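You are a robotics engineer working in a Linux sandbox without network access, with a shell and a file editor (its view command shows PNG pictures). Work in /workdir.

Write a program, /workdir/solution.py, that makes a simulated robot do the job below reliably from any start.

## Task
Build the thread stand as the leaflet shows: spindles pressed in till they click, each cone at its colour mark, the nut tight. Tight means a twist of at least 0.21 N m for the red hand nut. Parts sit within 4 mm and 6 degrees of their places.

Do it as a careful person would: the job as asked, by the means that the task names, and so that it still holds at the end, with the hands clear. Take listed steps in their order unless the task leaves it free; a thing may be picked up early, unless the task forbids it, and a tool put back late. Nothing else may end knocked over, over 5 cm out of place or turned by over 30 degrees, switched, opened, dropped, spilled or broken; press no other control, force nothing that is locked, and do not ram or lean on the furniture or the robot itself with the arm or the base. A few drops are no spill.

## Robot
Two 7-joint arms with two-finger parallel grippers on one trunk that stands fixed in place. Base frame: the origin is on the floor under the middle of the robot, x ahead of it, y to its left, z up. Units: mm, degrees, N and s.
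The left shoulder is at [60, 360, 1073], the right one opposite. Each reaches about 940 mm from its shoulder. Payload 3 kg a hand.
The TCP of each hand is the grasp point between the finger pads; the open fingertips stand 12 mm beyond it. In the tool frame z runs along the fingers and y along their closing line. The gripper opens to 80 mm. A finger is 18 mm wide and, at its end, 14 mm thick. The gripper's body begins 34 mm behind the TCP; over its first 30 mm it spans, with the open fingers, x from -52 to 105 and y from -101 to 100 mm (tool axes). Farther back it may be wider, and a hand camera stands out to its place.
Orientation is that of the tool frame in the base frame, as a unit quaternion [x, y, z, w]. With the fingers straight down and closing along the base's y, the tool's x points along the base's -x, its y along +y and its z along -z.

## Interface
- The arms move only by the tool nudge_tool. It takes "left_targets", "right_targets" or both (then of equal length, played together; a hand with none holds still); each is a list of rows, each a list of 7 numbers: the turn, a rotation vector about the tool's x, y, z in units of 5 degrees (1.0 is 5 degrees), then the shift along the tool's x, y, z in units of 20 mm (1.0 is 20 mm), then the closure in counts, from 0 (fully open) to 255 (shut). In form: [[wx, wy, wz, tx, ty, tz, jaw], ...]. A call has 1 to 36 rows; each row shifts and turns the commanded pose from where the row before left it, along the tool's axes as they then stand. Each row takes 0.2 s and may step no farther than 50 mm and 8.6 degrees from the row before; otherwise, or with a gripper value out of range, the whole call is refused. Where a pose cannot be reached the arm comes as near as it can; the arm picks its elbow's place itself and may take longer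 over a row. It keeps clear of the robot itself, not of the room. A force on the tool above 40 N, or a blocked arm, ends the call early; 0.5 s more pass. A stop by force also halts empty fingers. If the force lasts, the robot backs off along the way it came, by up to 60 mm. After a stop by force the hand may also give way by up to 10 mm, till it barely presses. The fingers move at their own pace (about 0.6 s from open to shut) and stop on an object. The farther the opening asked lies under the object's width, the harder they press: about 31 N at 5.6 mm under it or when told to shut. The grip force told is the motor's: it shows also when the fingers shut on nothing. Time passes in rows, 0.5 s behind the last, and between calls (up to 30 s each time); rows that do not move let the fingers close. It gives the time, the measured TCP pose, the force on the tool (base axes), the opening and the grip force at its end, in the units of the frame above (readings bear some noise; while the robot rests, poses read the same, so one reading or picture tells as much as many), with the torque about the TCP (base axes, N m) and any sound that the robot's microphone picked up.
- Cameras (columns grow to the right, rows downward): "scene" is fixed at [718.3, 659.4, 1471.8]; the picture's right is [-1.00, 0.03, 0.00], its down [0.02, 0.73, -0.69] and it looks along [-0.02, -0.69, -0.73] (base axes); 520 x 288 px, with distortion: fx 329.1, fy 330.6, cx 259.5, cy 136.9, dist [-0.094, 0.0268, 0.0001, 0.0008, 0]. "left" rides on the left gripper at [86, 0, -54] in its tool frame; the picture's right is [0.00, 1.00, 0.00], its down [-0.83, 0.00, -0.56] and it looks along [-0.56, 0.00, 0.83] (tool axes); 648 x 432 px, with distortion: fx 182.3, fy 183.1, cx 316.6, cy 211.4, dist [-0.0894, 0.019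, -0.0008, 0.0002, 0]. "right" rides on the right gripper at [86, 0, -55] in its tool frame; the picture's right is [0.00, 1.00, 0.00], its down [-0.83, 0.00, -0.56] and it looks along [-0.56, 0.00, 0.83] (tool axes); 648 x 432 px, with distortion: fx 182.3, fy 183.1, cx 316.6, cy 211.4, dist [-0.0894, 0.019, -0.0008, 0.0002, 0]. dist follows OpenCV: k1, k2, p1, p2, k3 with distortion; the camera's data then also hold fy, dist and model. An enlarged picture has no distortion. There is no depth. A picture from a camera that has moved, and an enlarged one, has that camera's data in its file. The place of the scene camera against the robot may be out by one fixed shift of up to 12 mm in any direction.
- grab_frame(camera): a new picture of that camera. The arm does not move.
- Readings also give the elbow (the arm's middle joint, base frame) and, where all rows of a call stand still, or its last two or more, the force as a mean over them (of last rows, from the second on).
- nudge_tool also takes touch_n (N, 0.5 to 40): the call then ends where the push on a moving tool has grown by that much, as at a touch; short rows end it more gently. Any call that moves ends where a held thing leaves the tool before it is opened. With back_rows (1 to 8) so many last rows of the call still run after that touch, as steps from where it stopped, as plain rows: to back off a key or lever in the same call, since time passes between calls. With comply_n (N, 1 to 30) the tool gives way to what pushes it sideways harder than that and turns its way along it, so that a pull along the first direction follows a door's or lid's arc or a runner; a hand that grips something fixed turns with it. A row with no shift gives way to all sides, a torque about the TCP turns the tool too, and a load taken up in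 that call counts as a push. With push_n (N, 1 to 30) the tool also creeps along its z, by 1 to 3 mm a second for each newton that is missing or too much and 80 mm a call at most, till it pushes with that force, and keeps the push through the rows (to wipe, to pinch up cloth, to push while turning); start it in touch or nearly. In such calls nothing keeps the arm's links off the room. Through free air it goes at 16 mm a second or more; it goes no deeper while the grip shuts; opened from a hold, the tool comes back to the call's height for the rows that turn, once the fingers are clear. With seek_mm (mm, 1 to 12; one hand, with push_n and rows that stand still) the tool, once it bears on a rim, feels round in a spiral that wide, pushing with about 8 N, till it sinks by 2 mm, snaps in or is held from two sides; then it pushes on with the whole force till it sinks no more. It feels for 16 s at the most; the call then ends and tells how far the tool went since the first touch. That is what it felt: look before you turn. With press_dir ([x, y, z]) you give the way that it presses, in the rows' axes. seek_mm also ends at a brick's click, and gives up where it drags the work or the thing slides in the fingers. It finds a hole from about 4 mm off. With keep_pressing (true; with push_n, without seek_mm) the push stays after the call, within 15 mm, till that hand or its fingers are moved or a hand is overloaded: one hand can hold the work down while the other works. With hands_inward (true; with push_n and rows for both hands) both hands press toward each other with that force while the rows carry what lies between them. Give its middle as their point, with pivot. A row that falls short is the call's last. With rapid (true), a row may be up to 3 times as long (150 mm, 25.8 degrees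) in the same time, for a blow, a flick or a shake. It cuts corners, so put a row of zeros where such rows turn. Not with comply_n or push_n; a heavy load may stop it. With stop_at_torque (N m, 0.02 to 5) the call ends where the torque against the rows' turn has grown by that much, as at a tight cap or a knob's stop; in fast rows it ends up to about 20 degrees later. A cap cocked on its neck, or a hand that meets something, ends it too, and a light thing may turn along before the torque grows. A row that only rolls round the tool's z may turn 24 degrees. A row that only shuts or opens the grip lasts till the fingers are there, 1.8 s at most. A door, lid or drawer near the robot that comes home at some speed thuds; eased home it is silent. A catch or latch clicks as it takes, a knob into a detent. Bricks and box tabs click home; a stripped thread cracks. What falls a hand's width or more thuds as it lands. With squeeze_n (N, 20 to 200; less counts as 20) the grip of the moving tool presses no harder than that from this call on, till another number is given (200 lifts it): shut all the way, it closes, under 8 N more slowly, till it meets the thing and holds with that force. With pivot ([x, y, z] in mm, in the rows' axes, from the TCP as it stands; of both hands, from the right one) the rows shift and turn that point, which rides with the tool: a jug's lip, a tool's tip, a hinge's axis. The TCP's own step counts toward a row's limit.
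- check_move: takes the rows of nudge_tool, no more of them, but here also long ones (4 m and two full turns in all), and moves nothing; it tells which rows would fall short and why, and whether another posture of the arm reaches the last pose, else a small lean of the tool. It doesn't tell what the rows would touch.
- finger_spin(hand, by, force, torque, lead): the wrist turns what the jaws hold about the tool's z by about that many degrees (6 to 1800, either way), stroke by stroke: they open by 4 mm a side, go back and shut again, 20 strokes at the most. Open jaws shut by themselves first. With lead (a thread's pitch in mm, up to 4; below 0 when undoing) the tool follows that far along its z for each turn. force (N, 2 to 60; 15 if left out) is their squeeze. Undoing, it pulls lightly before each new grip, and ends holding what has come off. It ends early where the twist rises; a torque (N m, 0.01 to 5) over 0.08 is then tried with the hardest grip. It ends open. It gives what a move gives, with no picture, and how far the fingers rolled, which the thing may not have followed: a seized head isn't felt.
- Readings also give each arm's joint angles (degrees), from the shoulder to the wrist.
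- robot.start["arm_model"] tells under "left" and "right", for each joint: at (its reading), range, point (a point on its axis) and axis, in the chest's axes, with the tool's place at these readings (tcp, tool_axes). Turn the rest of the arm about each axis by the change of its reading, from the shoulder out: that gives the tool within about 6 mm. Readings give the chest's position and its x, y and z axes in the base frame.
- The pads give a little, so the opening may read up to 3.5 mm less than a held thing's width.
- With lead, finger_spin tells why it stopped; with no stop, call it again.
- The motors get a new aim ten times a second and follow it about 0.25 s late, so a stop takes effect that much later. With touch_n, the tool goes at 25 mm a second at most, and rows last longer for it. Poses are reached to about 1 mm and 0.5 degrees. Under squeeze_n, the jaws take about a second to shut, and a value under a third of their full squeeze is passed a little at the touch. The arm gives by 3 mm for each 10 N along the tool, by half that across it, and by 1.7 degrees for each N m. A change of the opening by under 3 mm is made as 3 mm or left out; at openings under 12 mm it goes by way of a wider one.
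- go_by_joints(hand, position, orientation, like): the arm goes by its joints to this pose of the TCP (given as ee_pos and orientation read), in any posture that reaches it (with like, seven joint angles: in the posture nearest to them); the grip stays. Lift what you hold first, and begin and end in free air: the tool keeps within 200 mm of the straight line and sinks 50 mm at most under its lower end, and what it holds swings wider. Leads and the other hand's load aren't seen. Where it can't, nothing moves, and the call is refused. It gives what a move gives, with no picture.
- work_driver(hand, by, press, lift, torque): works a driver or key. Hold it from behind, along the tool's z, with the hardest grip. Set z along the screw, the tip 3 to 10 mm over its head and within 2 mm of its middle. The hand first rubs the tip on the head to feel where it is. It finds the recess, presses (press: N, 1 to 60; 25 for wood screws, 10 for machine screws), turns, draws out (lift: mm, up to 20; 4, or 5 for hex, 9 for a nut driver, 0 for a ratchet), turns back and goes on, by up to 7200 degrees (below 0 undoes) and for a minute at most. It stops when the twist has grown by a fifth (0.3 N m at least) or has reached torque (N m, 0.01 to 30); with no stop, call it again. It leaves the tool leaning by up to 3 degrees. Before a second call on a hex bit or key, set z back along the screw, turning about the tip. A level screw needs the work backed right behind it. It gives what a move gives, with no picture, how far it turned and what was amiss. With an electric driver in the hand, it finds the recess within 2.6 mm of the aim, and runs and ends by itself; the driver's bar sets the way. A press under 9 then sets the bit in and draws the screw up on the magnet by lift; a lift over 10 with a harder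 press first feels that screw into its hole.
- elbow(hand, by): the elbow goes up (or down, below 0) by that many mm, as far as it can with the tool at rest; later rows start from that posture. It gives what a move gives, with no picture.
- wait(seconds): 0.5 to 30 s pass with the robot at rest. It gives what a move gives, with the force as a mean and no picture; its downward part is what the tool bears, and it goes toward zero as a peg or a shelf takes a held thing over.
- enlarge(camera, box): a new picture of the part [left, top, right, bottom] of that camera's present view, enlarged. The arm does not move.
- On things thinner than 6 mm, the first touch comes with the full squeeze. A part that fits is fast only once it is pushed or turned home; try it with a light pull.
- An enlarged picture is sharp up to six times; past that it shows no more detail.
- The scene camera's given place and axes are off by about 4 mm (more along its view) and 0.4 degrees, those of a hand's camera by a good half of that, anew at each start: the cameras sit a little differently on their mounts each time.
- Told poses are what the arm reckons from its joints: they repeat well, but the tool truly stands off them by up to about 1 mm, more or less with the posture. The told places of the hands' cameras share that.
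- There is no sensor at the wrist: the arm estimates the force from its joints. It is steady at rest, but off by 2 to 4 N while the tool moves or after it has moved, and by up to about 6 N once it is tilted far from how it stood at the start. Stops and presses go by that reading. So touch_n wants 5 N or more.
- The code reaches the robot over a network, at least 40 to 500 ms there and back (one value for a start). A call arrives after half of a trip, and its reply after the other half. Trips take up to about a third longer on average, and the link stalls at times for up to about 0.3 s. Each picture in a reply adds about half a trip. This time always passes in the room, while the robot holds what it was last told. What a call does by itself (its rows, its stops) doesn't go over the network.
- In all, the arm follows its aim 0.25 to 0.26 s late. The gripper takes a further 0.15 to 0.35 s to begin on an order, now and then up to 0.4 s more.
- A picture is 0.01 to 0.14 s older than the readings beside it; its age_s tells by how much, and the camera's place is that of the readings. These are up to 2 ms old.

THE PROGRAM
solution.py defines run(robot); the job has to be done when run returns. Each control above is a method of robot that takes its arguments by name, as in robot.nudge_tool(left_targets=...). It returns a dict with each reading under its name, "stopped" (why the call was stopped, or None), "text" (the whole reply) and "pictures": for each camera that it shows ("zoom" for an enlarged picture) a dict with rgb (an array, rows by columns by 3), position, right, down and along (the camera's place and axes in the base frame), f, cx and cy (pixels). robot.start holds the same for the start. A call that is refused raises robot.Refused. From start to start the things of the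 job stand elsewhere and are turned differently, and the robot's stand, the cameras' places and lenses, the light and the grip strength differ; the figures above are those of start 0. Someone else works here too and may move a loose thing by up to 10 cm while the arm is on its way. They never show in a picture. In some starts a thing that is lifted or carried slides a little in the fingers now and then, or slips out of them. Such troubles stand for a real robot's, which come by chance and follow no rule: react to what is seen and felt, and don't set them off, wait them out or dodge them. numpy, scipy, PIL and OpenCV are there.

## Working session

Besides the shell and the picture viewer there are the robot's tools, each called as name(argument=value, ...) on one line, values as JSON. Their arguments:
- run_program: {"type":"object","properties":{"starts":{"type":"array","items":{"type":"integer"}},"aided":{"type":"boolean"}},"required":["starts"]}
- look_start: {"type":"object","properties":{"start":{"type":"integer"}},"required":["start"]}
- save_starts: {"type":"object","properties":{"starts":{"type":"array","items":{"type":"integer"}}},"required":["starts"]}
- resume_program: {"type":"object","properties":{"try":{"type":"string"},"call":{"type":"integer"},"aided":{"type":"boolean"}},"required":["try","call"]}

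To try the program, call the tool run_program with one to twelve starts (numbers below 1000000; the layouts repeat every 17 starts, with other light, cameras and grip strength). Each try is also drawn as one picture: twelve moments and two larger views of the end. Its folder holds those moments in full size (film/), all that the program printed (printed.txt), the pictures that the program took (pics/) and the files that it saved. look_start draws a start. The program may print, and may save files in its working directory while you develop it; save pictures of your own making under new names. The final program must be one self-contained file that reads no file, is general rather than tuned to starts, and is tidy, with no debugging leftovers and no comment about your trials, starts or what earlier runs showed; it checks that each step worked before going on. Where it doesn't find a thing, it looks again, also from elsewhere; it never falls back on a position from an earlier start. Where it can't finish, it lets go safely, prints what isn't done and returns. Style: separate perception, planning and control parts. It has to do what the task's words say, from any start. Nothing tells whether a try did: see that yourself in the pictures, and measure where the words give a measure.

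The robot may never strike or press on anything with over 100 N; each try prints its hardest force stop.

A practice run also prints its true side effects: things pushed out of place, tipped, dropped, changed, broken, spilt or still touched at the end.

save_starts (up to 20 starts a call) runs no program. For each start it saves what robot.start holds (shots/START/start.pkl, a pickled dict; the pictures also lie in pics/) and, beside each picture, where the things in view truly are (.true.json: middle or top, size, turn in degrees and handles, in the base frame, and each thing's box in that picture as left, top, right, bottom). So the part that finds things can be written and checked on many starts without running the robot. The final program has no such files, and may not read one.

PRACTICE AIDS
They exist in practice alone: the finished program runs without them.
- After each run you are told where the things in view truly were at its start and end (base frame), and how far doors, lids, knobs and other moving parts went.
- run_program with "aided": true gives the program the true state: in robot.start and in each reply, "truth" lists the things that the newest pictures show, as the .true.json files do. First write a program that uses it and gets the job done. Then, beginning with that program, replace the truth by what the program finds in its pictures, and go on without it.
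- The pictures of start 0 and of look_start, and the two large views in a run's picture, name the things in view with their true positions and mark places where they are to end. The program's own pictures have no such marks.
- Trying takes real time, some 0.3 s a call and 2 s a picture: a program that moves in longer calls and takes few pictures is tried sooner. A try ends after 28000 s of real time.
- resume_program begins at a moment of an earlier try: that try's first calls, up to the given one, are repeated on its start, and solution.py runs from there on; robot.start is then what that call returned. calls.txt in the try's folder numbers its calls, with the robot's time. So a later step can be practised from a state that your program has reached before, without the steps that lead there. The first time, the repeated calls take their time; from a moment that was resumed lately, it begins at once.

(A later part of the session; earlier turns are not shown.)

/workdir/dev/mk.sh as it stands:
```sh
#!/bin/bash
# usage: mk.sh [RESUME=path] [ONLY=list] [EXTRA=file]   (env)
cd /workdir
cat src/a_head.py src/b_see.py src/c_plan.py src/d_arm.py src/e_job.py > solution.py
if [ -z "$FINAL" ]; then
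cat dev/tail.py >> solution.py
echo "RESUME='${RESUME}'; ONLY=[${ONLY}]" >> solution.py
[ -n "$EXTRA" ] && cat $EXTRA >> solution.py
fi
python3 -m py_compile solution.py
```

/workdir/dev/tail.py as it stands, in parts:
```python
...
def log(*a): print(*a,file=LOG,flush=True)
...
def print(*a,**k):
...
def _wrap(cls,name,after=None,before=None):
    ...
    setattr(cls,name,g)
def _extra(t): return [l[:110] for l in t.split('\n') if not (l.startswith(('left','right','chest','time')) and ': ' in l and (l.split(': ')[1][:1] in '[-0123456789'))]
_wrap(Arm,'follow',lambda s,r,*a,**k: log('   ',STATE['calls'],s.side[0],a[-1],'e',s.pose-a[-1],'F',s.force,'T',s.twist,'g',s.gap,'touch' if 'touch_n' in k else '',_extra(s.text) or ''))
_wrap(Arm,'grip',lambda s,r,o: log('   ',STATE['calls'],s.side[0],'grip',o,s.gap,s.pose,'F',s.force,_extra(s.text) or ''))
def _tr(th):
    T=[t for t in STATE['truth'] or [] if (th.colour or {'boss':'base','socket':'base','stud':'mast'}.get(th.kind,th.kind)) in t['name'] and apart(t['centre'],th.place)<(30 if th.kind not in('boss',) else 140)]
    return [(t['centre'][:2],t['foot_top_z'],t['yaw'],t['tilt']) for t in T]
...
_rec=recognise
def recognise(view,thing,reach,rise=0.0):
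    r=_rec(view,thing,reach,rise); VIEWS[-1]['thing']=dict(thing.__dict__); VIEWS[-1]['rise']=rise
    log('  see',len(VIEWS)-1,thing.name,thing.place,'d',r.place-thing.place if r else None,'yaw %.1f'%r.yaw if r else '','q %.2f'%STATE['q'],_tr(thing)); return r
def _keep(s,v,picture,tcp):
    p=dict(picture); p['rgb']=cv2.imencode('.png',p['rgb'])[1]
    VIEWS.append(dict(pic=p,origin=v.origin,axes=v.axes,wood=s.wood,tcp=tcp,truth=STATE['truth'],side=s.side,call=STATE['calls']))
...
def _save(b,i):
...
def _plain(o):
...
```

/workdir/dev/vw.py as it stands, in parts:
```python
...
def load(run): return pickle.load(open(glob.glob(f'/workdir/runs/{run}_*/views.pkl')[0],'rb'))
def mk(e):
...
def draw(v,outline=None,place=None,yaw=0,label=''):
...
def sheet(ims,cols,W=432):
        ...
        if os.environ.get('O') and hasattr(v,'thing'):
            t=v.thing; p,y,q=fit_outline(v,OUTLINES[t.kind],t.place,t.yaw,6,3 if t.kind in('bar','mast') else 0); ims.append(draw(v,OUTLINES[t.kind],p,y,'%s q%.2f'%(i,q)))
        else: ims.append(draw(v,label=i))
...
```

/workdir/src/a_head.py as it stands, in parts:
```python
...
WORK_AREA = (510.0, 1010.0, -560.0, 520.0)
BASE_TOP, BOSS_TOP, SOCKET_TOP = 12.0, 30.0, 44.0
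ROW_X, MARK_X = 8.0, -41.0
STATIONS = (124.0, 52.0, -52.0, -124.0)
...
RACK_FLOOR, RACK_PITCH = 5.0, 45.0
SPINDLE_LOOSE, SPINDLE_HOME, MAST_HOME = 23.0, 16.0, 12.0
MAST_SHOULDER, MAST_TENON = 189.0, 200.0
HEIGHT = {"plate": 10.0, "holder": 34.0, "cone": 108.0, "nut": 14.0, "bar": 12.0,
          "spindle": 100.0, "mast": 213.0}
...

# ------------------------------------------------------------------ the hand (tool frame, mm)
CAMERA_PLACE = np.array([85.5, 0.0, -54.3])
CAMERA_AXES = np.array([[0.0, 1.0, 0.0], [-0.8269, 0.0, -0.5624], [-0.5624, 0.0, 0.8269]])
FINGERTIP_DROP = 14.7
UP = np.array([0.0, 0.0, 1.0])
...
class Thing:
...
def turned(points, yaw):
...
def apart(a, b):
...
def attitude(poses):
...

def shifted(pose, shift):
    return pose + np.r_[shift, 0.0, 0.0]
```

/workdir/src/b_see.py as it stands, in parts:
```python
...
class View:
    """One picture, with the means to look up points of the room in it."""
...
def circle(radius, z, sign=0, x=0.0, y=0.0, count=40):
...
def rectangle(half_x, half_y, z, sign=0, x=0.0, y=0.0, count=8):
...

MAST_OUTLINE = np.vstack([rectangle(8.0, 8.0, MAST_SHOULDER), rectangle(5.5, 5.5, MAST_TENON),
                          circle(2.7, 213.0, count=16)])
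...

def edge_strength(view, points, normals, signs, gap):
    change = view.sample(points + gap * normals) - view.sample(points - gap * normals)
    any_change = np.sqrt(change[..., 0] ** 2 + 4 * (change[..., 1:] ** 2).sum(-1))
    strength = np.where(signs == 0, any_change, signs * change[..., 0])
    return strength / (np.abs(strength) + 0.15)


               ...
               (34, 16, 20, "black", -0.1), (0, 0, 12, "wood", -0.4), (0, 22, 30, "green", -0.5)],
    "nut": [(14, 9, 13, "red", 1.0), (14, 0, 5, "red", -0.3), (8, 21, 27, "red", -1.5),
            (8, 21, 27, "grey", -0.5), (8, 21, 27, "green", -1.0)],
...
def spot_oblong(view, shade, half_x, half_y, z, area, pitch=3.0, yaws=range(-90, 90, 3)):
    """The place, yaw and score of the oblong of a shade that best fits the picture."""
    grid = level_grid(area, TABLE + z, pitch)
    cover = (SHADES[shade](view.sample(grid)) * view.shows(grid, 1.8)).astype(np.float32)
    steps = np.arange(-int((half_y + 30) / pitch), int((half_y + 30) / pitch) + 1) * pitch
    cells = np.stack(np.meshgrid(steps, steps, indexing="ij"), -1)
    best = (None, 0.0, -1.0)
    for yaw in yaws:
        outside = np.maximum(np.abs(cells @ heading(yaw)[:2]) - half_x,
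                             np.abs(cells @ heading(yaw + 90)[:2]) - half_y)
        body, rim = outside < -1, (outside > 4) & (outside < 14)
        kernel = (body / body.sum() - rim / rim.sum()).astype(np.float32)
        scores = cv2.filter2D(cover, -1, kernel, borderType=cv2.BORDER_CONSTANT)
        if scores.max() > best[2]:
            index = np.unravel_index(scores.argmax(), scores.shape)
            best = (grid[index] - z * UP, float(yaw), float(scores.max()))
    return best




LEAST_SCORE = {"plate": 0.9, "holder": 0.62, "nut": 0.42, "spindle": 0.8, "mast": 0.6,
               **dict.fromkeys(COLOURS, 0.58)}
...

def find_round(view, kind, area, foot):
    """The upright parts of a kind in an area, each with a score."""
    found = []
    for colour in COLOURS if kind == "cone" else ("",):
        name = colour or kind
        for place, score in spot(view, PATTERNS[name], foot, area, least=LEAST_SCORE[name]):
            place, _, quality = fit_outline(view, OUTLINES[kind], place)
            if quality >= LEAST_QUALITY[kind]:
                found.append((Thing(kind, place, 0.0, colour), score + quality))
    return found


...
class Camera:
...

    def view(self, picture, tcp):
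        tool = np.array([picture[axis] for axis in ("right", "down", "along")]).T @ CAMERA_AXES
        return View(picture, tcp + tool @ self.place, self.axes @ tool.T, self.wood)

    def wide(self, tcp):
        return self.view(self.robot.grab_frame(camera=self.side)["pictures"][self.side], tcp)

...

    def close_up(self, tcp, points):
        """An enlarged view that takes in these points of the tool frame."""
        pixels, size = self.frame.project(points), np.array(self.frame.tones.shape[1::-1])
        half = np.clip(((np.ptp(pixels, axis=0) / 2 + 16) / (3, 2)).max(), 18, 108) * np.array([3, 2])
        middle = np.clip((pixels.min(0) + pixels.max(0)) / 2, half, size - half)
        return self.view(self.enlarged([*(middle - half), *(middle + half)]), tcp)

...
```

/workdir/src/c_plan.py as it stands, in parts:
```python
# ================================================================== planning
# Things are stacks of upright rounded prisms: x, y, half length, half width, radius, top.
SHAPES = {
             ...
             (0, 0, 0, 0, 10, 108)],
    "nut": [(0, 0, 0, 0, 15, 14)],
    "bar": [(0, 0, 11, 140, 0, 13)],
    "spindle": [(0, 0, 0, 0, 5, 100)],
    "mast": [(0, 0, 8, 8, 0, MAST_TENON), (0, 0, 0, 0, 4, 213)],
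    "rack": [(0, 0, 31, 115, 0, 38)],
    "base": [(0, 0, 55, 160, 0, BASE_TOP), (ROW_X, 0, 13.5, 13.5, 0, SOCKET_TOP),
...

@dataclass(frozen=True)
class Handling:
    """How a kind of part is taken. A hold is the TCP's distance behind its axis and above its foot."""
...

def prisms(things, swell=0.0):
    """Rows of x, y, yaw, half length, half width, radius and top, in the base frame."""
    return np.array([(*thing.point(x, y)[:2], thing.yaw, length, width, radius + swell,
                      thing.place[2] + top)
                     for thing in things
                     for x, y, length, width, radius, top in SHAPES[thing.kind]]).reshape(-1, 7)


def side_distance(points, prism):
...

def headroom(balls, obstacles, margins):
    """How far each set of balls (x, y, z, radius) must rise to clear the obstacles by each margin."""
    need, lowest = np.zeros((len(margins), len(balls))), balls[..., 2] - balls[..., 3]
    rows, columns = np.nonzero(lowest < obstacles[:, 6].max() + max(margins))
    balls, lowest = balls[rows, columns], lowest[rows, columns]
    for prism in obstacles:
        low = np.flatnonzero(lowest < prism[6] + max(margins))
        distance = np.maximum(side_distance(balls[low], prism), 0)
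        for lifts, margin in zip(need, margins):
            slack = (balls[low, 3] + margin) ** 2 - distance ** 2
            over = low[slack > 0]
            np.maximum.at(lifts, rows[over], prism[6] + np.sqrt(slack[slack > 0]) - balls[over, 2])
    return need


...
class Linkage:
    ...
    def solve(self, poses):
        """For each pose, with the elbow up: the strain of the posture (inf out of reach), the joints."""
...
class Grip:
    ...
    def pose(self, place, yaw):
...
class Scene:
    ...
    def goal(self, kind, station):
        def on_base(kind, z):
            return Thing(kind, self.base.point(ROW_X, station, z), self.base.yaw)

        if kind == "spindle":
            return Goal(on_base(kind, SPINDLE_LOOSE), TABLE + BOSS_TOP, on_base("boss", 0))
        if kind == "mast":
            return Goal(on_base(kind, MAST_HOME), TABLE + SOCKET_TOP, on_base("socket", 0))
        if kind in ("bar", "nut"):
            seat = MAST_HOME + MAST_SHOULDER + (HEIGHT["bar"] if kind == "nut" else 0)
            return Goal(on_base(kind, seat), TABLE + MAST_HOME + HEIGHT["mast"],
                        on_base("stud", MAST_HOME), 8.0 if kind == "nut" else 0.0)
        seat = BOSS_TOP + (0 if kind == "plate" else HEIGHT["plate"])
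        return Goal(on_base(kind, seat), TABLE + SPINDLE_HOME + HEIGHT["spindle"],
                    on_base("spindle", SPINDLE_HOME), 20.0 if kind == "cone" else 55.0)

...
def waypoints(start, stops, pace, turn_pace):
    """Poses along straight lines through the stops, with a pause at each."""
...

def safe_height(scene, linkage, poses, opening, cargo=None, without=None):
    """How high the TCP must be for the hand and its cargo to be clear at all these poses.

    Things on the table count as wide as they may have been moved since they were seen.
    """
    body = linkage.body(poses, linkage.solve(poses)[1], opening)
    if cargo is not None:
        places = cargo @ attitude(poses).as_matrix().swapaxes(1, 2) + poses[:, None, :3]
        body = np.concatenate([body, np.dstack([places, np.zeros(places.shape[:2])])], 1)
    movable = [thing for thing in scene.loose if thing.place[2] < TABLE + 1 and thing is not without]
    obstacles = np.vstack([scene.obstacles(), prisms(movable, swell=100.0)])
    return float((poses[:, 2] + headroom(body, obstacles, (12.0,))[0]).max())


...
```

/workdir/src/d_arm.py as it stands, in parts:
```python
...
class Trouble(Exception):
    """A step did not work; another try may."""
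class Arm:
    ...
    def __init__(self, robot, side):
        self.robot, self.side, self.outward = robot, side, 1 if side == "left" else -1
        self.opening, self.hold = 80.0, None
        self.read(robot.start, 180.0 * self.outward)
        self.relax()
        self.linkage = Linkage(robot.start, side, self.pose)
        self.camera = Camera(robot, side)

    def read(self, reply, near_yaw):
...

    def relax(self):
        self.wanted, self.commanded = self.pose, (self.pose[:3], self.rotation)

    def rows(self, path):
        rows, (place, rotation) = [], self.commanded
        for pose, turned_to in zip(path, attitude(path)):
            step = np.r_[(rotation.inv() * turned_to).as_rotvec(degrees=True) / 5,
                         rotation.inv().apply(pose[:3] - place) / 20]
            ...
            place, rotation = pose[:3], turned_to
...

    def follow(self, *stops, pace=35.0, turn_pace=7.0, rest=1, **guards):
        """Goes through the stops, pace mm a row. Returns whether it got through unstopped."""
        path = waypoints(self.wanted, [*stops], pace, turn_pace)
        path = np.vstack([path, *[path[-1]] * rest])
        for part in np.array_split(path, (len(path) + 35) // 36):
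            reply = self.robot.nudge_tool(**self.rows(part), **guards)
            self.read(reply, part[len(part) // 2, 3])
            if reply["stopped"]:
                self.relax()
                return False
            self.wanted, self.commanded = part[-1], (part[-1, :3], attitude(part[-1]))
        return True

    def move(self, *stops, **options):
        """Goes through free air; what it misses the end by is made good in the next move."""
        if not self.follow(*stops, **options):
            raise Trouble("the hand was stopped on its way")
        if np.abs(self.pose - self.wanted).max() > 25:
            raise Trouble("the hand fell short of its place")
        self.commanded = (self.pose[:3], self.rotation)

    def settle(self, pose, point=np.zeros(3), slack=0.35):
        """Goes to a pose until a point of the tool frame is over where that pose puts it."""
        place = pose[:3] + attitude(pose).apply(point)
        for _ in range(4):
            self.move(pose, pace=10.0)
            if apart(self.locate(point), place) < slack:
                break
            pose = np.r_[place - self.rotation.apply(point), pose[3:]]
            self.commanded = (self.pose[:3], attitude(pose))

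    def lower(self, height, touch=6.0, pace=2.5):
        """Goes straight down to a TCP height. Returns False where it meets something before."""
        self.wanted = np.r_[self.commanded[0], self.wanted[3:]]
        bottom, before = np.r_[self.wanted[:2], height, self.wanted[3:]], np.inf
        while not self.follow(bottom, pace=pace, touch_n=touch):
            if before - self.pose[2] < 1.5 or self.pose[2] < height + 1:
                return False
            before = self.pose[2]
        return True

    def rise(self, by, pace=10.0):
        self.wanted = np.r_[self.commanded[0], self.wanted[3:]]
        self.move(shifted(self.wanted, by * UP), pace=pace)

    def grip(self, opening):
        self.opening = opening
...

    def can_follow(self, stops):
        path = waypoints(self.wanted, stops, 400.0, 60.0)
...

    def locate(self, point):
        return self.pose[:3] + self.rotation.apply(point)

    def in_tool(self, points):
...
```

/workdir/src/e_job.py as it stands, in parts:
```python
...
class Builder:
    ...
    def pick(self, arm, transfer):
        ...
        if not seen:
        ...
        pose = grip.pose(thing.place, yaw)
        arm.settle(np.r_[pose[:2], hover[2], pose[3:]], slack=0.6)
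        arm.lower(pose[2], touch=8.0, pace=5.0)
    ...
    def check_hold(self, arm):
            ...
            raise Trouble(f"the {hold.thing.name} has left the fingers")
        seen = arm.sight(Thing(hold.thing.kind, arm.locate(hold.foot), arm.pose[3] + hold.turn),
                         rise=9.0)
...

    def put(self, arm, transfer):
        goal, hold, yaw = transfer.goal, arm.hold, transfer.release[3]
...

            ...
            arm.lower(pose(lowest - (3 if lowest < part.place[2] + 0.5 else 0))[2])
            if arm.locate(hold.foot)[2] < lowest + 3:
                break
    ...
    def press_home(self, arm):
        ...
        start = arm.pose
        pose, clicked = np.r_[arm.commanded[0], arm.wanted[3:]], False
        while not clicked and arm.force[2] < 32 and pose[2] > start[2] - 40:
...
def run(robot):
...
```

View /workdir/tmp/m.png

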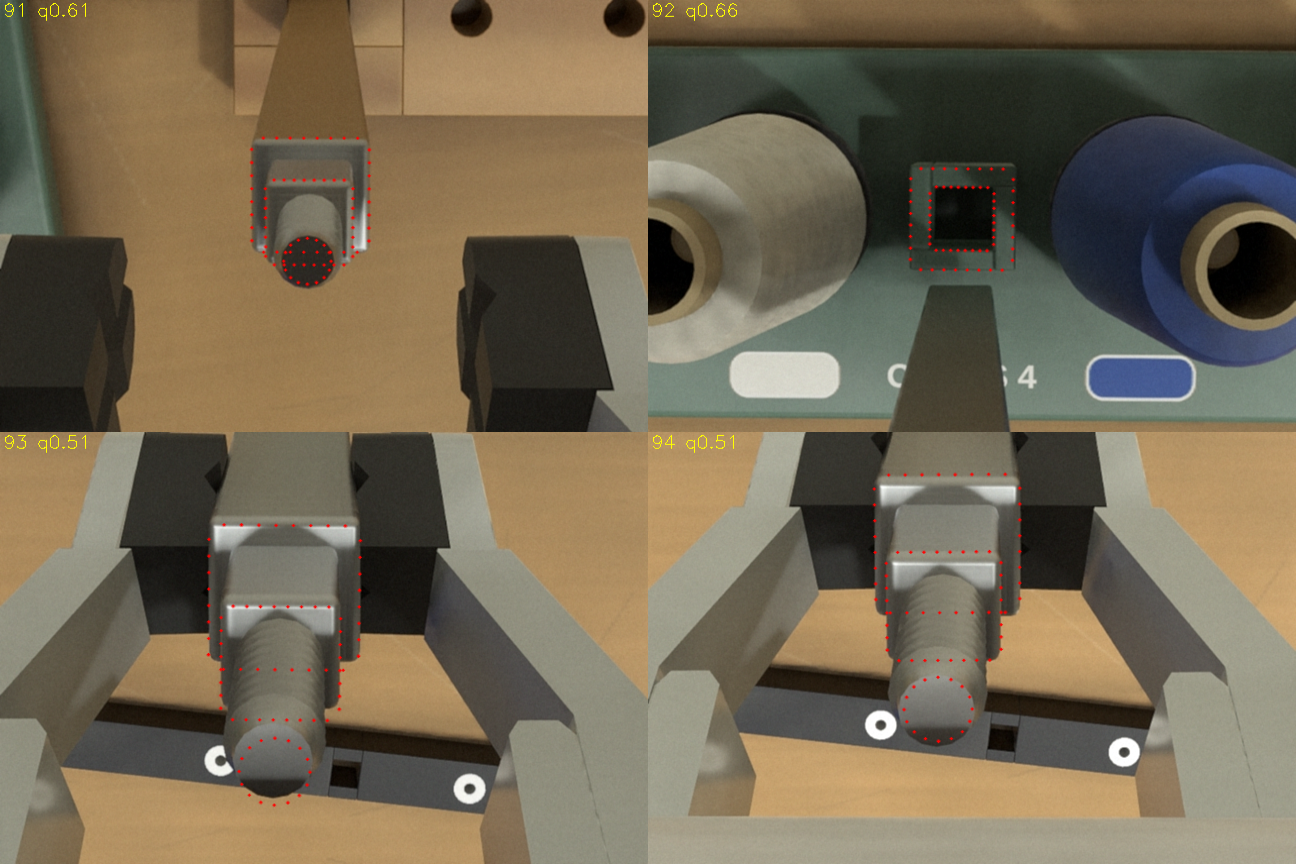

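```bash
cd /workdir && python3 - <<'EOF'
import re
def sub(f,a,b,n=1):
    s=open(f).read(); assert s.count(a)>=1,(f,a); open(f,'w').write(s.replace(a,b) if n==0 else s.replace(a,b,n))
A,B,C,D,E=('src/%s.py'%n for n in ('a_head','b_see','c_plan','d_arm','e_job'))
sub(A,'12.0, 30.0, 44.0','12.0, 32.0, 44.0')
sub(A,'23.0, 16.0, 12.0','23.0, 16.0, 16.0')
sub(A,'"nut": 14.0','"nut": 16.0')
sub(C,'(0, 0, 31, 115, 0, 38)','(0, 0, 31, 115, 0, 25)')
sub(C,'"nut": [(0, 0, 0, 0, 15, 14)]','"nut": [(0, 0, 0, 0, 15, 16)]')
EOF
grep -n "nut" runs/012_start0/log.txt | head; python3 - <<'EOF'
import sys; sys.argv=['x']
exec(open('/workdir/dev/vw.py').read())
E=load('012')
for i,e in enumerate(E):
    if 'thing' in e: print(i,e['thing']['kind'],e['thing']['place'].round(0),end=' | ')
EOF
```

```text
5 socket [812.  14. 740.] | 6 socket [812.  14. 740.] | 7 socket [811.  14. 740.] | 8 socket [811.  14. 740.] | 10 spindle [ 815. -416.  745.] | 11 boss [810. 137. 740.] | 12 spindle [810. 138. 782.] | 13 spindle [810. 138. 756.] | 15 spindle [ 821. -371.  745.] | 16 boss [811.  65. 740.] | 17 spindle [810.  65. 782.] | 18 spindle [810.  65. 756.] | 20 spindle [ 827. -326.  745.] | 21 boss [811. -39. 740.] | 22 spindle [811. -39. 782.] | 23 spindle [811. -39. 756.] | 25 spindle [ 833. -281.  745.] | 26 boss [ 811. -111.  740.] | 27 spindle [ 811. -110.  782.] | 28 spindle [ 811. -111.  756.] | 30 plate [ 627. -219.  740.] | 31 spindle [810. 137. 756.] | 32 plate [811. 138. 869.] | 33 plate [811. 138. 770.] | 35 plate [ 732. -222.  740.] | 36 spindle [811.  65. 756.] | 37 plate [812.  66. 868.] | 38 plate [811.  66. 770.] | 40 plate [ 721. -304.  740.] | 41 spindle [811. -39. 756.] | 42 plate [812. -38. 868.] | 43 plate [812. -38. 770.] | 45 plate [ 636. -297.  740.] | 46 spindle [ 811. -111.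  756.] | 47 plate [ 812. -110.  868.] | 48 plate [ 813. -110.  770.] | 50 holder [710.  57. 740.] | 51 spindle [810. 137. 756.] | 52 holder [812. 137. 868.] | 53 holder [812. 136. 862.] | 54 holder [812. 137. 780.] | 56 holder [663. -51. 740.] | 57 spindle [811.  65. 756.] | 58 holder [812.  67. 868.] | 59 holder [812.  66. 780.] | 61 holder [660. 134. 740.] | 62 spindle [811. -39. 756.] | 63 holder [812. -37. 868.] | 64 holder [812. -36. 780.] | 66 holder [ 681. -120.  740.] | 67 spindle [ 811. -111.  756.] | 68 holder [ 812. -109.  868.] | 69 holder [ 813. -109.  780.] | 71 cone [684. 206. 740.] | 72 spindle [ 811. -111.  756.] | 73 cone [ 814. -111.  868.] | 74 cone [ 813. -111.  780.] | 76 cone [833. 333. 740.] | 77 spindle [811. -39. 756.] | 78 cone [813. -36. 868.] | 79 cone [813. -37. 780.] | 81 cone [817. 243. 740.] | 82 spindle [811.  65. 756.] | 83 cone [813.  65. 868.] | 84 cone [813.  65. 780.] | 86 cone [603. 300. 740.] | 87 spindle [810. 137. 756.] | 88 cone [812. 138. 868.] | 89 cone [813. 138. 780.] | 91 mast [ 839. -236.  745.] | 92 socket [811.  13. 740.] | 93 mast [812.  13. 796.] | 94 mast [811.  12. 788.] | 
```

```bash
cd /workdir && W=432 python3 dev/vw.py 012 3 11 12 26 52 54 57 73 74 77
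```

```text
(no output)
```

View /workdir/tmp/m.png

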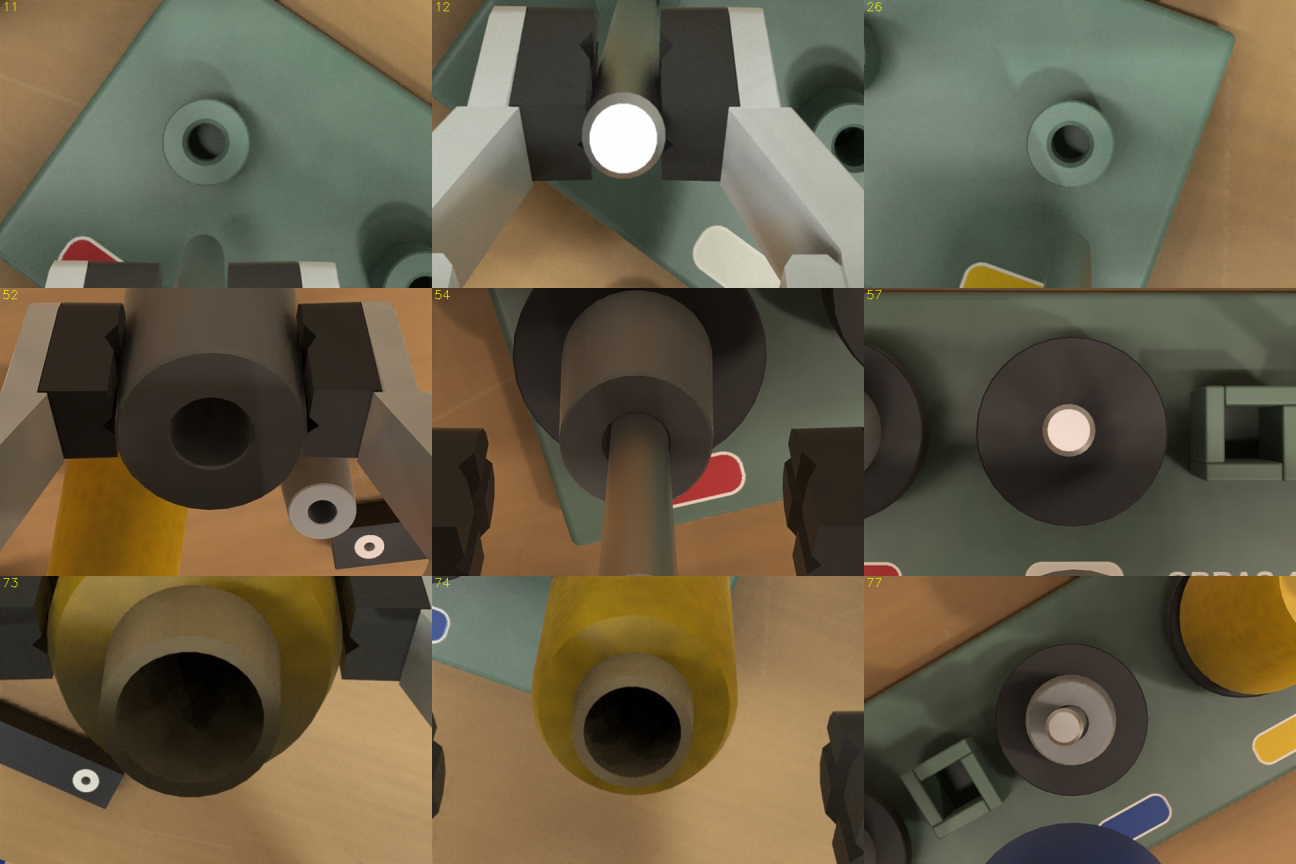

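```bash
cd /workdir && cat > dev/ed.py <<'EOF'
def sub(f,a,b,n=1):
    s=open(f).read(); assert s.count(a)>=1,(f,a); open(f,'w').write(s.replace(a,b) if n==0 else s.replace(a,b,n))
def cut(f,a,b,new=''):
    """replace from the start of a up to (not including) b; returns the old text"""
    s=open(f).read(); i=s.index(a); j=s.index(b,i+1) if b else len(s); open(f,'w').write(s[:i]+new+s[j:]); return s[i:j]
A,B,C,D,E,T=(*('/workdir/src/%s.py'%n for n in ('a_head','b_see','c_plan','d_arm','e_job')),'/workdir/dev/tail.py')
EOF
python3 - <<'EOF'
exec(open('/workdir/dev/ed.py').read())
shapes=cut(C,'# Things are stacks','@dataclass(frozen=True)\nclass Handling')
shapes=shapes.replace('[(0, 0, 8, 8, 0, MAST_TENON), (0, 0, 0, 0, 4, 213)]','[(0, 0, 8, 8, 0, MAST_SHOULDER), (0, 0, 5.5, 5.5, 0, MAST_TENON), (0, 0, 0, 0, 4, 213)]')
sub(A,'\n# ------------------------------------------------------------------ the hand','\n'+shapes.rstrip()+'\n\n# ------------------------------------------------------------------ the hand')
geo=cut(C,'def prisms(','def headroom(')
sub(A,'def shifted(pose, shift):\n    return pose + np.r_[shift, 0.0, 0.0]\n\n\n','def shifted(pose, shift):\n    return pose + np.r_[shift, 0.0, 0.0]\n\n\n'+geo)
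cut(B,'MAST_OUTLINE = ','def edge_strength(','''def hidden(points, origin, solids):
    """Which points have one of the prisms between them and the camera."""
    blocked, sight = np.zeros(len(points), bool), origin - points
    for prism, part in itertools.product(solids, (0.3, 0.65, 1.0)):
        climb = np.clip(part * (prism[6] - points[:, 2]) / sight[:, 2], 0, 1)
        blocked |= (climb > 0.004) & (side_distance(points + climb[:, None] * sight, prism) < 1e-9)
    return blocked


MAST_OUTLINE = np.vstack([rectangle(8.0, 8.0, MAST_SHOULDER), rectangle(5.5, 5.5, MAST_TENON),
                          circle(2.6, 213.0, count=24)])
OUTLINES = {
    "plate": circle(27.7, 10.0, count=60),
    "holder": np.vstack([circle(13.4, 34.0), circle(5.6, 34.0, 1)]),
    "cone": np.vstack([circle(10.15, 108.0), circle(8.2, 108.0, 1)]),
    "nut": np.vstack([circle(14.8, 16.0), circle(7.5, 16.0), circle(4.5, 16.0, 1)]),
    "spindle": np.vstack([circle(5.0, 99.1), circle(4.02, 100.0)]),
    "spindle foot": circle(5.0, 1.0)[np.r_[-9:10]],
    "mast": MAST_OUTLINE,
    "mast foot": np.array([*((8, y, 0, 1, 0, 0, 0) for y in np.linspace(-6, 6, 12)),
                           *((8, 8 * side, z, 0, side, 0, 0) for side in (1, -1)
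                             for z in range(3, 40, 6))]),
    "bar": np.vstack([rectangle(11.0, 140.0, 12.0, count=16), rectangle(5.9, 5.9, 12.0, count=4),
                      *(circle(7.0, 12.0, -1, 0.0, y, 16) for y in STATIONS)]),
    "base": np.vstack([rectangle(55.0, 160.0, BASE_TOP, count=20),
                       *(rectangle(6.5, 16.0, BASE_TOP, 0, MARK_X, y, 4) for y in STATIONS)]),
    "boss": np.vstack([circle(11.55, BOSS_TOP), circle(6.45, BOSS_TOP), circle(5.1, BOSS_TOP - 1.3, 1)]),
    "socket": np.vstack([rectangle(14.0, 14.0, SOCKET_TOP), rectangle(8.5, 8.5, SOCKET_TOP - 2, 1)]),
}


''')
cut(B,'def recognise(','def find_round(','''def recognise(view, thing, reach, rise=0.0, behind=()):
    """The thing as the view shows it within reach of its place, or None.

    With rise, it may also stand that much higher or lower; a change under 2 mm counts as none.
    Edges that lie behind the given things are left out.
    """
    outline, turn = OUTLINES[thing.kind], 3.0 if thing.kind in ("bar", "mast", "base") else 0.0
    solids = prisms([*behind, *[thing] * (thing.kind == "mast")])
    outline = outline[~hidden(thing.place + turned(outline[:, :3], thing.yaw), view.origin, solids)]
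    place, yaw, quality = fit_outline(view, outline, thing.place, thing.yaw, reach, turn, rise)
    if rise and abs(place[2] - thing.place[2]) < 2:
        place, yaw, quality = fit_outline(view, outline, thing.place, thing.yaw, reach, turn)
    return Thing(thing.kind, place, yaw, thing.colour) if quality >= 0.5 else None


''')
sub(B,'[(14, 9, 13, "red", 1.0), (14, 0, 5, "red", -0.3)','[(16, 9, 13, "red", 1.0), (16, 0, 5, "red", -0.3)')
sub(B,'    return best\n\n\n\n\nLEAST','    return best\n\n\nLEAST')
EOF
cat > dev/t_q.py <<'EOF'
import sys; a=sys.argv[1:]; sys.argv=['x']
exec(open('/workdir/dev/vw.py').read())
E=load(a[0]); ims=[]
_fo=fit_outline
def fit_outline(v,o,*x,**k):
    global LAST; r=_fo(v,o,*x,**k); LAST=(o,*r); return r
for s in a[2:]:
    i,*k=s.split(':'); v=mk(E[int(i)]); t=v.thing
    if k: t.kind=k[0].replace('_',' ')
    if len(k)>1: t.place=t.place+eval(k[1])
    if len(k)>2: t.yaw=eval(k[2])
    r=recognise(v,t,6.0,v.e['rise']); print(s,t.kind,t.place,LAST[1]-t.place,'yaw %.1f q %.2f'%LAST[2:])
    ims.append(draw(v,LAST[0],LAST[1],LAST[2],'%s q%.2f'%(i,LAST[3])))
sheet(ims,int(a[1]),int(os.environ.get('W',432)))
EOF
python3 dev/t_q.py 012 3 91 93 94 92 "92:mast_foot:(-22,0,58)" "11:spindle_foot:(-22,-15.6,44):35" 11 73 52
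```

```text
91 mast [ 839.05 -236.04  745.  ] [ 0.12 -0.78  0.  ] yaw -7.4 q 0.61
93 mast [812.19  12.57 796.31] [-2.63  1.35  0.  ] yaw -0.1 q 0.55
94 mast [811.24  11.91 788.23] [1.7 0.  0. ] yaw 0.1 q 0.59
92 socket [810.75  13.4  740.  ] [0.   0.42 0.  ] yaw 0.2 q 0.70
92:mast_foot:(-22,0,58) mast foot [788.75  13.4  798.  ] [-1.88  0.23  0.  ] yaw 0.2 q 0.75
11:spindle_foot:(-22,-15.6,44):35 spindle foot [788.21 121.8  784.  ] [-0.91 -0.17  0.  ] yaw 35.0 q 0.57
11 boss [810.21 137.4  740.  ] [0.38 0.18 0.  ] yaw 0.2 q 0.67
73 cone [ 813.52 -111.    867.7 ] [-0.54 -0.    0.  ] yaw -20.0 q 0.55
52 holder [811.68 136.95 868.  ] [-0.25 -0.05  0.  ] yaw 10.2 q 0.62
```

View /workdir/tmp/m.png

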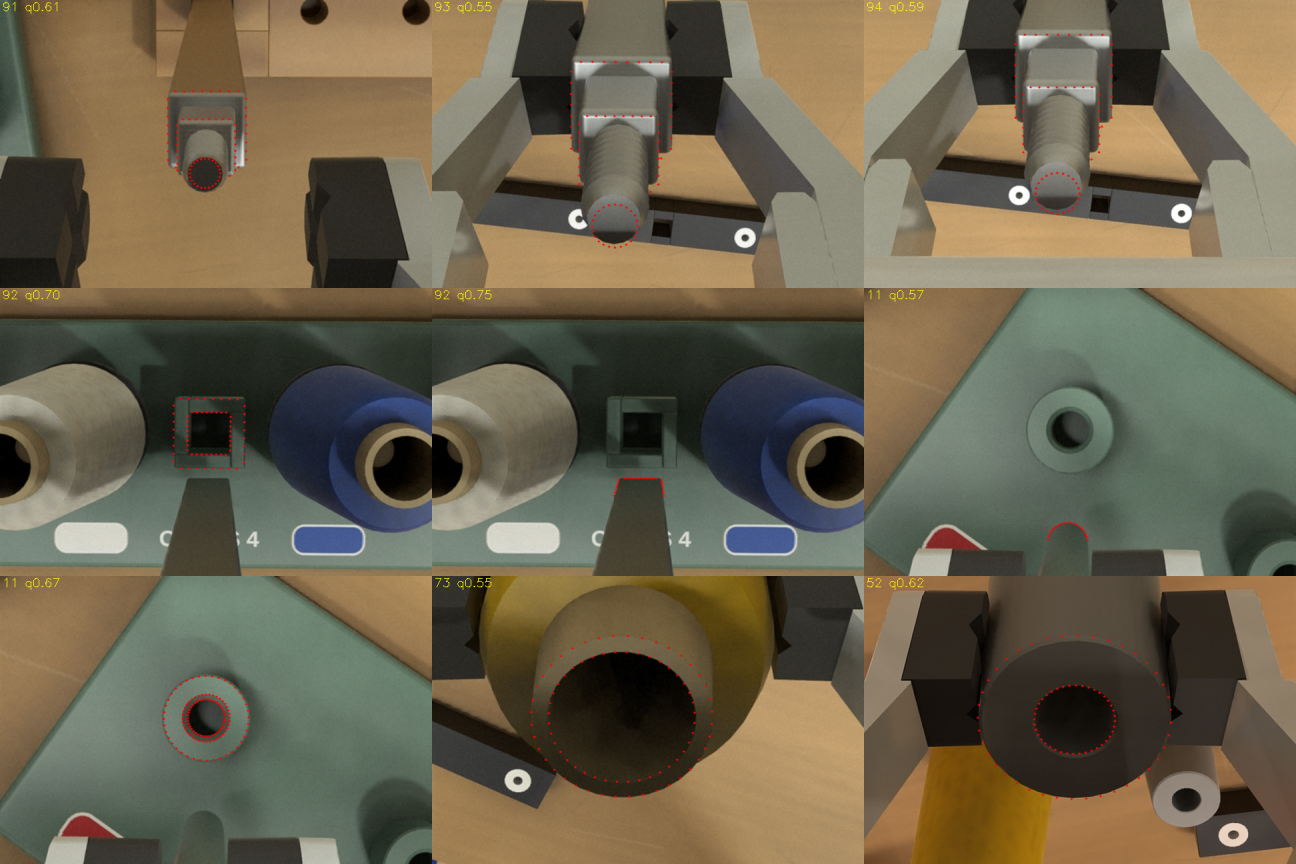

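```bash
cd /workdir && python3 - <<'EOF'
exec(open('/workdir/dev/ed.py').read())
cut(B,'    def view(self, picture, tcp):','    def wide(self','''    def view(self, picture, tcp, tool=None):
        if tool is None:
            tool = np.array([picture[axis] for axis in ("right", "down", "along")]).T @ CAMERA_AXES
        return View(picture, tcp + tool @ self.place, self.axes @ tool.T, self.wood)

''')
sub(B,'def close_up(self, tcp, points):','def close_up(self, points, tcp, tool=None):')
sub(B,'*(middle + half)]), tcp)','*(middle + half)]), tcp, tool)')
sub(C,'on_base("stud", MAST_HOME)','on_base("mast", MAST_HOME)')
cut(D,'    def follow(','    def lower(','''    def follow(self, *stops, pace=35.0, turn_pace=7.0, rest=1, **guards):
        """Goes through the stops, pace mm a row. Returns whether it got through unstopped."""
        return self.play(waypoints(self.wanted, stops, pace, turn_pace), rest, **guards)

    def play(self, path, rest=1, **guards):
        path = np.vstack([path, *[path[-1]] * rest])
        for part in np.array_split(path, (len(path) + 35) // 36):
            reply = self.robot.nudge_tool(**self.rows(part), **guards)
            self.read(reply, part[len(part) // 2, 3])
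            if reply["stopped"]:
                self.command(nearest(np.vstack([self.wanted, part]), self.pose)
                             if "row's line" in self.text else self.pose)
                return False
            self.command(part[-1])
        return True

    def move(self, *stops, **options):
        """Goes through free air; a steady miss of the end is made good in the moves that follow."""
        if not self.follow(*stops, **options):
            raise Trouble("the hand was stopped on its way")
        miss = self.pose - self.wanted
        if np.abs(miss).max() > 25:
            raise Trouble("the hand fell short of its place")
        trust = np.where(np.abs(miss) > (1.2, 1.2, 1.2, 0.7, 0.7), 0.8, 0.35)
        self.commanded = (self.wanted + trust * miss)[:3], Rotation.from_rotvec(
            trust[3:].max() * (self.rotation * self.commanded[1].inv()).as_rotvec()) * self.commanded[1]

    def settle(self, pose, point=np.zeros(3), slack=0.7):
        """Goes to a pose until a point of the tool frame is over where that pose puts it."""
        place = pose[:3] + attitude(pose).apply(point)
        for _ in range(3):
            self.move(pose, pace=10.0)
            if apart(self.locate(point), place) < slack + 0.004 * np.linalg.norm(point):
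                break

''')
cut(D,'    def relax(','    def rows(','''    def command(self, pose):
        self.wanted, self.commanded = pose, (pose[:3], attitude(pose))

''')
sub(D,'        self.relax()\n','        self.command(self.pose)\n')
cut(D,'    def lower(','    def grip(','''    def lower(self, height, touch=6.0, pace=2.5):
        """Goes straight down to a TCP height. Returns False where it meets something before."""
        bottom, before = np.r_[self.wanted[:2], height, self.wanted[3:]], np.inf
        while not self.follow(bottom, pace=pace, touch_n=touch):
            if before - self.pose[2] < 1.5 or self.pose[2] < height + 1:
                return False
            before = self.pose[2]
        return True

    def rise(self, by, pace=10.0):
        self.move(np.r_[self.wanted[:2], self.pose[2] + by, self.wanted[3:]], pace=pace)

''')
cut(D,'    def can_follow(','    def locate(')
cut(D,'    def close_up(',None,'''    def sight(self, thing, reach=6.0, rise=0.0, behind=()):
        """The thing as a close-up shows it near where it is expected, or None."""
        points = self.in_tool(turned(OUTLINES[thing.kind][:, :3], thing.yaw) + thing.place)
        return recognise(self.camera.close_up(points, self.pose[:3]), thing, reach, rise, behind)

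    def sight_held(self, thing, lean, reach, rise=0.0):
        """The like for a held thing, in the frame of a hand at the origin with that lean."""
        tool = attitude((0, 0, 0, 0, lean))
        points = tool.inv().apply(turned(OUTLINES[thing.kind][:, :3], thing.yaw) + thing.place)
        view = self.camera.close_up(points, np.zeros(3), tool.as_matrix())
        return recognise(view, thing, reach, rise)


''')
sub(C,'def safe_height(','''def nearest(path, pose):
    """The pose on a path that is nearest to the given one."""
    steps = np.diff(path, axis=0)
    parts = np.clip(((pose - path[:-1]) * steps).sum(1) / ((steps ** 2).sum(1) + 1e-9), 0, 1)
    feet = path[:-1] + parts[:, None] * steps
    return feet[np.linalg.norm(feet - pose, axis=1).argmin()]


def stroke_range(linkage, poses):
    """The first and last index of the longest run of poses that the arm reaches with ease."""
    easy = np.r_[False, linkage.solve(poses)[0] < 6, False]
    starts, ends = np.flatnonzero(np.diff(easy)).reshape(-1, 2).T
    return max(zip(starts, ends - 1), key=lambda run: run[1] - run[0], default=(0, 0))


def safe_height(''')
cut(E,'        seen = arm.sight(Thing(hold.thing.kind','    def put(','''        kind, upright = hold.thing.kind, attitude((0, 0, 0, 0, hold.lean))
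        expected = Thing(kind, upright.apply(hold.foot), hold.turn)
        foot = (arm.sight_held(expected, hold.lean, 6.0, 9.0) or expected).place
        end = f"{kind} foot" in OUTLINES and arm.sight_held(Thing(f"{kind} foot", foot), hold.lean, 6.0)
        if end:
            hold.lean -= np.degrees((end.place[0] - foot[0]) / HEIGHT[kind])
            foot = end.place
        hold.foot = upright.inv().apply(foot)

''')
sub(E,'''            if arm.locate(hold.foot)[2] < lowest + 3:''','''            if arm.locate(hold.foot)[2] < lowest + 3 or kind == "nut":''')
sub(E,'arm.settle(np.r_[pose[:2], hover[2], pose[3:]], slack=0.6)','arm.settle(np.r_[pose[:2], hover[2], pose[3:]])')
sub(E,'pose, clicked = np.r_[arm.commanded[0], arm.wanted[3:]], False','pose, clicked = arm.wanted, False')
sub(T,"_wrap(Arm,'follow',lambda s,r,*a,**k: log('   ',STATE['calls'],s.side[0],a[-1],'e',s.pose-a[-1],","_wrap(Arm,'play',lambda s,r,p,*a,**k: log('   ',STATE['calls'],s.side[0],p[-1],'e',s.pose-p[-1],")
sub(T,"def recognise(view,thing,reach,rise=0.0):\n    r=_rec(view,thing,reach,rise);","def recognise(view,thing,reach,rise=0.0,behind=()):\n    r=_rec(view,thing,reach,rise,behind);")
sub(T,"def _keep(s,v,picture,tcp):","def _keep(s,v,picture,tcp,tool=None):")
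sub(T,"return [l[:110] for l","return [l.replace('the force on the tool changed by as much as was asked','touch').replace('the commanded pose now','cmd')[:130] for l")
EOF
cat > dev/x_nut.py <<'EOF'
def extra(b):
    arm,part=b.arm,b.part; hold=arm.hold
    log('landed',arm.locate(hold.foot))
    yaws=np.arange(-120,121,5.)
    lo,hi=stroke_range(arm.linkage,np.array([hold.pose(part.place+12*UP,y) for y in yaws]))
    log('range',yaws[lo],yaws[hi],arm.pose)
    log([t for t in STATE['truth'] if any(k in t['name'] for k in('nut','bar','mast'))])
    pickle.dump(_plain(dict(hold=hold,part=part)),open('nut.pkl','wb')); _save(b,19)
EOF
RESUME=/workdir/runs/012_start0/state_16.pkl EXTRA=dev/x_nut.py dev/mk.sh
```

```text
(no output)
```

resume_program(try="012_start0", call=359, aided=true)

```text
start 0: the program ran to its end; ended at 806 s after 33 calls; force stops 0; side effects: ts arm is still touched; picture: runs/013_start0/film.png
truly, at the start (base frame, mm): stand base middle [803.0, 13.0, 762.0], turned -90.0 degrees; black cone plate middle [626.0, -218.0, 745.0], turned -85.0 degrees; cone holder middle [660.0, 133.0, 757.0], turned -86.0 degrees; red thread cone middle [603.0, 299.0, 794.0], turned -64.0 degrees; black cone plate middle [636.0, -297.0, 745.0], turned -88.0 degrees; cone holder middle [709.0, 57.0, 757.0], turned -94.0 degrees; white thread cone middle [817.0, 243.0, 794.0], turned -86.0 degrees; black cone plate middle [732.0, -222.0, 745.0], turned -82.0 degrees; cone holder middle [663.0, -51.0, 757.0], turned -113.0 degrees; blue thread cone middle [832.0, 333.0, 794.0], turned -119.0 degrees; black cone plate middle [720.0, -304.0, 745.0], turned -96.0 degrees; cone holder middle [681.0, -120.0, 757.0], turned -111.0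 degrees; yellow thread cone middle [684.0, 206.0, 794.0], turned -89.0 degrees; square mast middle [839.0, -237.0, 851.0], turned -98.0 degrees; thread guide bar middle [599.0, -5.0, 746.0], turned -97.0 degrees; spindle middle [833.0, -281.0, 795.0], turned -98.0 degrees
truly, at the end (base frame, mm): stand base middle [803.0, 13.0, 762.0], turned -90.0 degrees; black cone plate middle [811.0, 137.0, 777.0], turned -60.0 degrees; red thread cone middle [813.0, 136.0, 836.0], turned -19.0 degrees; black cone plate middle [812.0, -110.0, 777.0], turned -19.0 degrees; white thread cone middle [811.0, 65.0, 836.0], turned -161.0 degrees; black cone plate middle [811.0, 66.0, 777.0], turned -44.0 degrees; blue thread cone middle [811.0, -36.0, 836.0], turned -148.0 degrees; black cone plate middle [811.0, -38.0, 777.0], turned -73.0 degrees; yellow thread cone middle [812.0, -111.0, 836.0], turned -109.0 degrees; square mast middle [811.0, 14.0, 862.0], turned -90.0 degrees; thread guide bar middle [835.0, 17.0, 988.0], turned 90.0 degrees; red hand nut middle [692.0, 286.0, 748.0], turned -77.0 degrees; leaflet middle [1037.0, 103.0, 873.0], turned -106.0 degrees; pin block middle [827.0, -326.0, 752.0], turned -98.0 degrees
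                      ~~~~~^^^^^^^
  File "solution.py", line 1134, in fit
    self.put(arm, transfer)
    ~~~~~~~~^^^^^^^^^^^^^^^
  File "solution.py", line 1090, in put
    raise Trouble(f"the place for the {kind} is not where it was")
<run_path>.Trouble: the place for the bar is not where it was
```

```bash
cd /workdir && cut -c1-200 runs/013_start0/log.txt | head -50; python3 - <<'EOF'
import sys; sys.argv=['x']
exec(open('/workdir/dev/vw.py').read())
E=load('013'); print(len(E))
EOF
```

```text
STEP 16 calls 0 time 0
==== ('mast',)
    1 l [ 480.  440. 1060.    0.   20.] e [-0.9 -1.8  0.3  0.1  0.1] F [ 0.1 -1.   1.6] T 0.04 g 56.4  
PICK mast [ 839.1 -236.   745. ] Grip(side='right', lean=30, behind=0, above=180) [ 839.1 -236.   925.    -7.9   30. ] -> [810.7  13.4 936.    0.2  30. ]
    2 r grip 32 32.0 [ 481.  -440.5 1060.7    0.    19.8] F [-1.  -0.3 -0.1] 
    3 r [ 839.1 -236.   986.7   -7.9   30. ] e [-0.4  0.2 -0.9  0.2 -0. ] F [-0.2 -0.6 -1.5] T -0.05 g 32.0  
  survey 0 p0 h0 s1 c0 n1 b1 m1
  see 1 mast [ 839.1 -236.   745. ] d [ 0.1 -0.7  0. ] yaw -7.9 q 0.61 [([839.0, -237.0], [745.0, 958.0], -98.0, 0)]
    6 r [ 839.1 -236.7  986.7   -7.9   30. ] e [-0.4  0.3 -0.4 -0.1 -0. ] F [-0.8  0.4  0. ] T -0.26 g 32.0  
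    7 r [ 839.1 -236.7  925.    -7.9   30. ] e [-0.6  0.6 -0.2 -0.3  0. ] F [-0.9  0.4  0. ] T 0.07 g 32.0 touch 
    8 r grip 0.0 15.6 [ 838.5 -236.2  924.9   -8.2   30. ] F [-0.8  0.4 -0.1] 
    9 r [ 839.1 -236.7  969.9   -7.9   30. ] e [-0.7  0.   0.  -0.3  0. ] F [-1.6 -0.8 -2.7] T 0.19 g 15.6  
    10 r [788.   13.3 977.8   0.2  30. ] e [-0.4 -0.5 -0.  -0.1 -0.1] F [-0.8 -0.4 -0.6] T 0.16 g 15.6  
  see 2 socket [810.7  13.4 740. ] d [0.1 0.5 0. ] yaw 0.2 q 0.66 [([803.0, 13.0], [740.0, 784.0], -90.0, 0)]
    12 r [810.1  13.9 975.8   0.2  30. ] e [-0.2  0.1 -0.5 -0.  -0.1] F [-1.9 -0.2 -2. ] T -0.07 g 15.6  
  see 3 mast [   0.7   -0.  -179.8] d [-1.4 -0.   0. ] yaw -0.2 q 0.57 []
  see 4 mast foot [  -0.7   -0.  -179.8] d [ 1.  -0.2  0. ] yaw 0.0 q 0.72 []
    15 r [811.4  14.1 968.8   0.2  29.7] e [-0.4 -0.1 -0.1 -0.1  0.2] F [-0.7  0.1 -1.9] T 0.07 g 15.6  
    16 r [811.4  14.1 932.8   0.2  29.7] e [-0.1 -0.   3.1  0.1  0.2] F [-0.5 -0.3  0. ] T 0.1 g 15.6 touch ["stopped in row 17 (right hand): touch; cmd lies on the row's line, as far along as the too
    17 r [811.4  14.1 932.8   0.2  29.7] e [-0.2  0.1  3.1  0.1  0.2] F [-1.  -0.6  4.3] T 0.09 g 15.6 touch 
    18 r grip 32 31.6 [811.2  14.1 935.8   0.3  30. ] F [-0.4 -0.2 -0.2] 
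    19 r [811.4  14.1 997.7   0.2  29.7] e [-0.6 -0.2 -0.1  0.1  0.3] F [-0.7  0.4 -2.5] T 0.05 g 31.6  
  see 5 mast [810.8  13.9 756. ] d [ 0.4 -0.4  0. ] yaw 0.3 q 0.58 [([811.0, 14.0], [756.0, 969.0], -90.0, 0)]
STEP 17 calls 20 time 768.1
==== ('bar',)
    21 r [ 480. -440. 1060.    0.   20.] e [-0.9  0.5  0.3  0.1  0.1] F [ 0.   1.1 -1.2] T 0.13 g 31.6  
PICK bar [600.2  -5.2 740. ] Grip(side='left', lean=40, behind=0, above=17) [600.2  -5.2 757.   83.2  40. ] -> [810.7  13.4 962.  270.2  40. ]
    22 l grip 38 38.4 [ 479.1  438.2 1060.3    0.1   20.1] F [0.1 0.7 2.6] 
    23 l [600.2  -5.2 780.7  83.2  40. ] e [-0.3 -0.1  0.2 -0.1  0. ] F [-1.   1.7  0.8] T -0.07 g 38.4  
  survey 6 p0 h0 s1 c0 n1 b1 m0
  see 7 bar [599.4  -4.  740. ] d [0.1 0.2 0. ] yaw -6.8 q 0.81 [([599.0, -5.0], [740.0, 752.0], -97.0, 0)]
    26 l [599.6  -3.8 780.7  83.2  40. ] e [ 0.4 -0.6  0.2 -0.1  0. ] F [-0.9  0.8  1.7] T -0.02 g 38.4  
    27 l [599.6  -3.8 780.7  83.2  40. ] e [ 0.3 -0.6  0.2 -0.1  0. ] F [-0.9  0.8  1.7] T -0.03 g 38.4  
    28 l [599.6  -3.8 757.   83.2  40. ] e [ 0.3  0.3  0.5  0.2 -0.1] F [0.7 1.2 1.7] T 0.11 g 38.4 touch 
    29 l grip 0.0 21.8 [599.8  -3.5 757.5  83.5  39.9] F [0.8 1.2 1.6] 
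    30 l [599.6  -3.8 767.5  83.2  40. ] e [-0.2  0.7  0.4  0.2 -0.1] F [-3.6  2.5 -1.8] T -0.41 g 21.8  
    32 l [ 840.7   13.2 1000.5  270.2   39.9] e [-6.   3.5 -0.6  0.1 -0.1] F [-0.4  0.5  0.3] T 0.26 g 21.8  ['left hand out of reach, approached as far as the arm can: row 30 (row 30: the arm is stre
  see 8 mast [810.7  13.4 756. ] d None  q 0.41 [([811.0, 14.0], [756.0, 969.0], -90.0, 0)]
Traceback (most recent call last):
  File "solution.py", line 1235, in run
    _save(b,i); log('====',step); b.fit(*step)
                                  ~~~~~^^^^^^^
  File "solution.py", line 1134, in fit
    self.put(arm, transfer)
    ~~~~~~~~^^^^^^^^^^^^^^^
  File "solution.py", line 1090, in put
    raise Trouble(f"the place for the {kind} is not where it was")
<run_path>.Trouble: the place for the bar is not where it was

END 33 805.3 real 64
9
```

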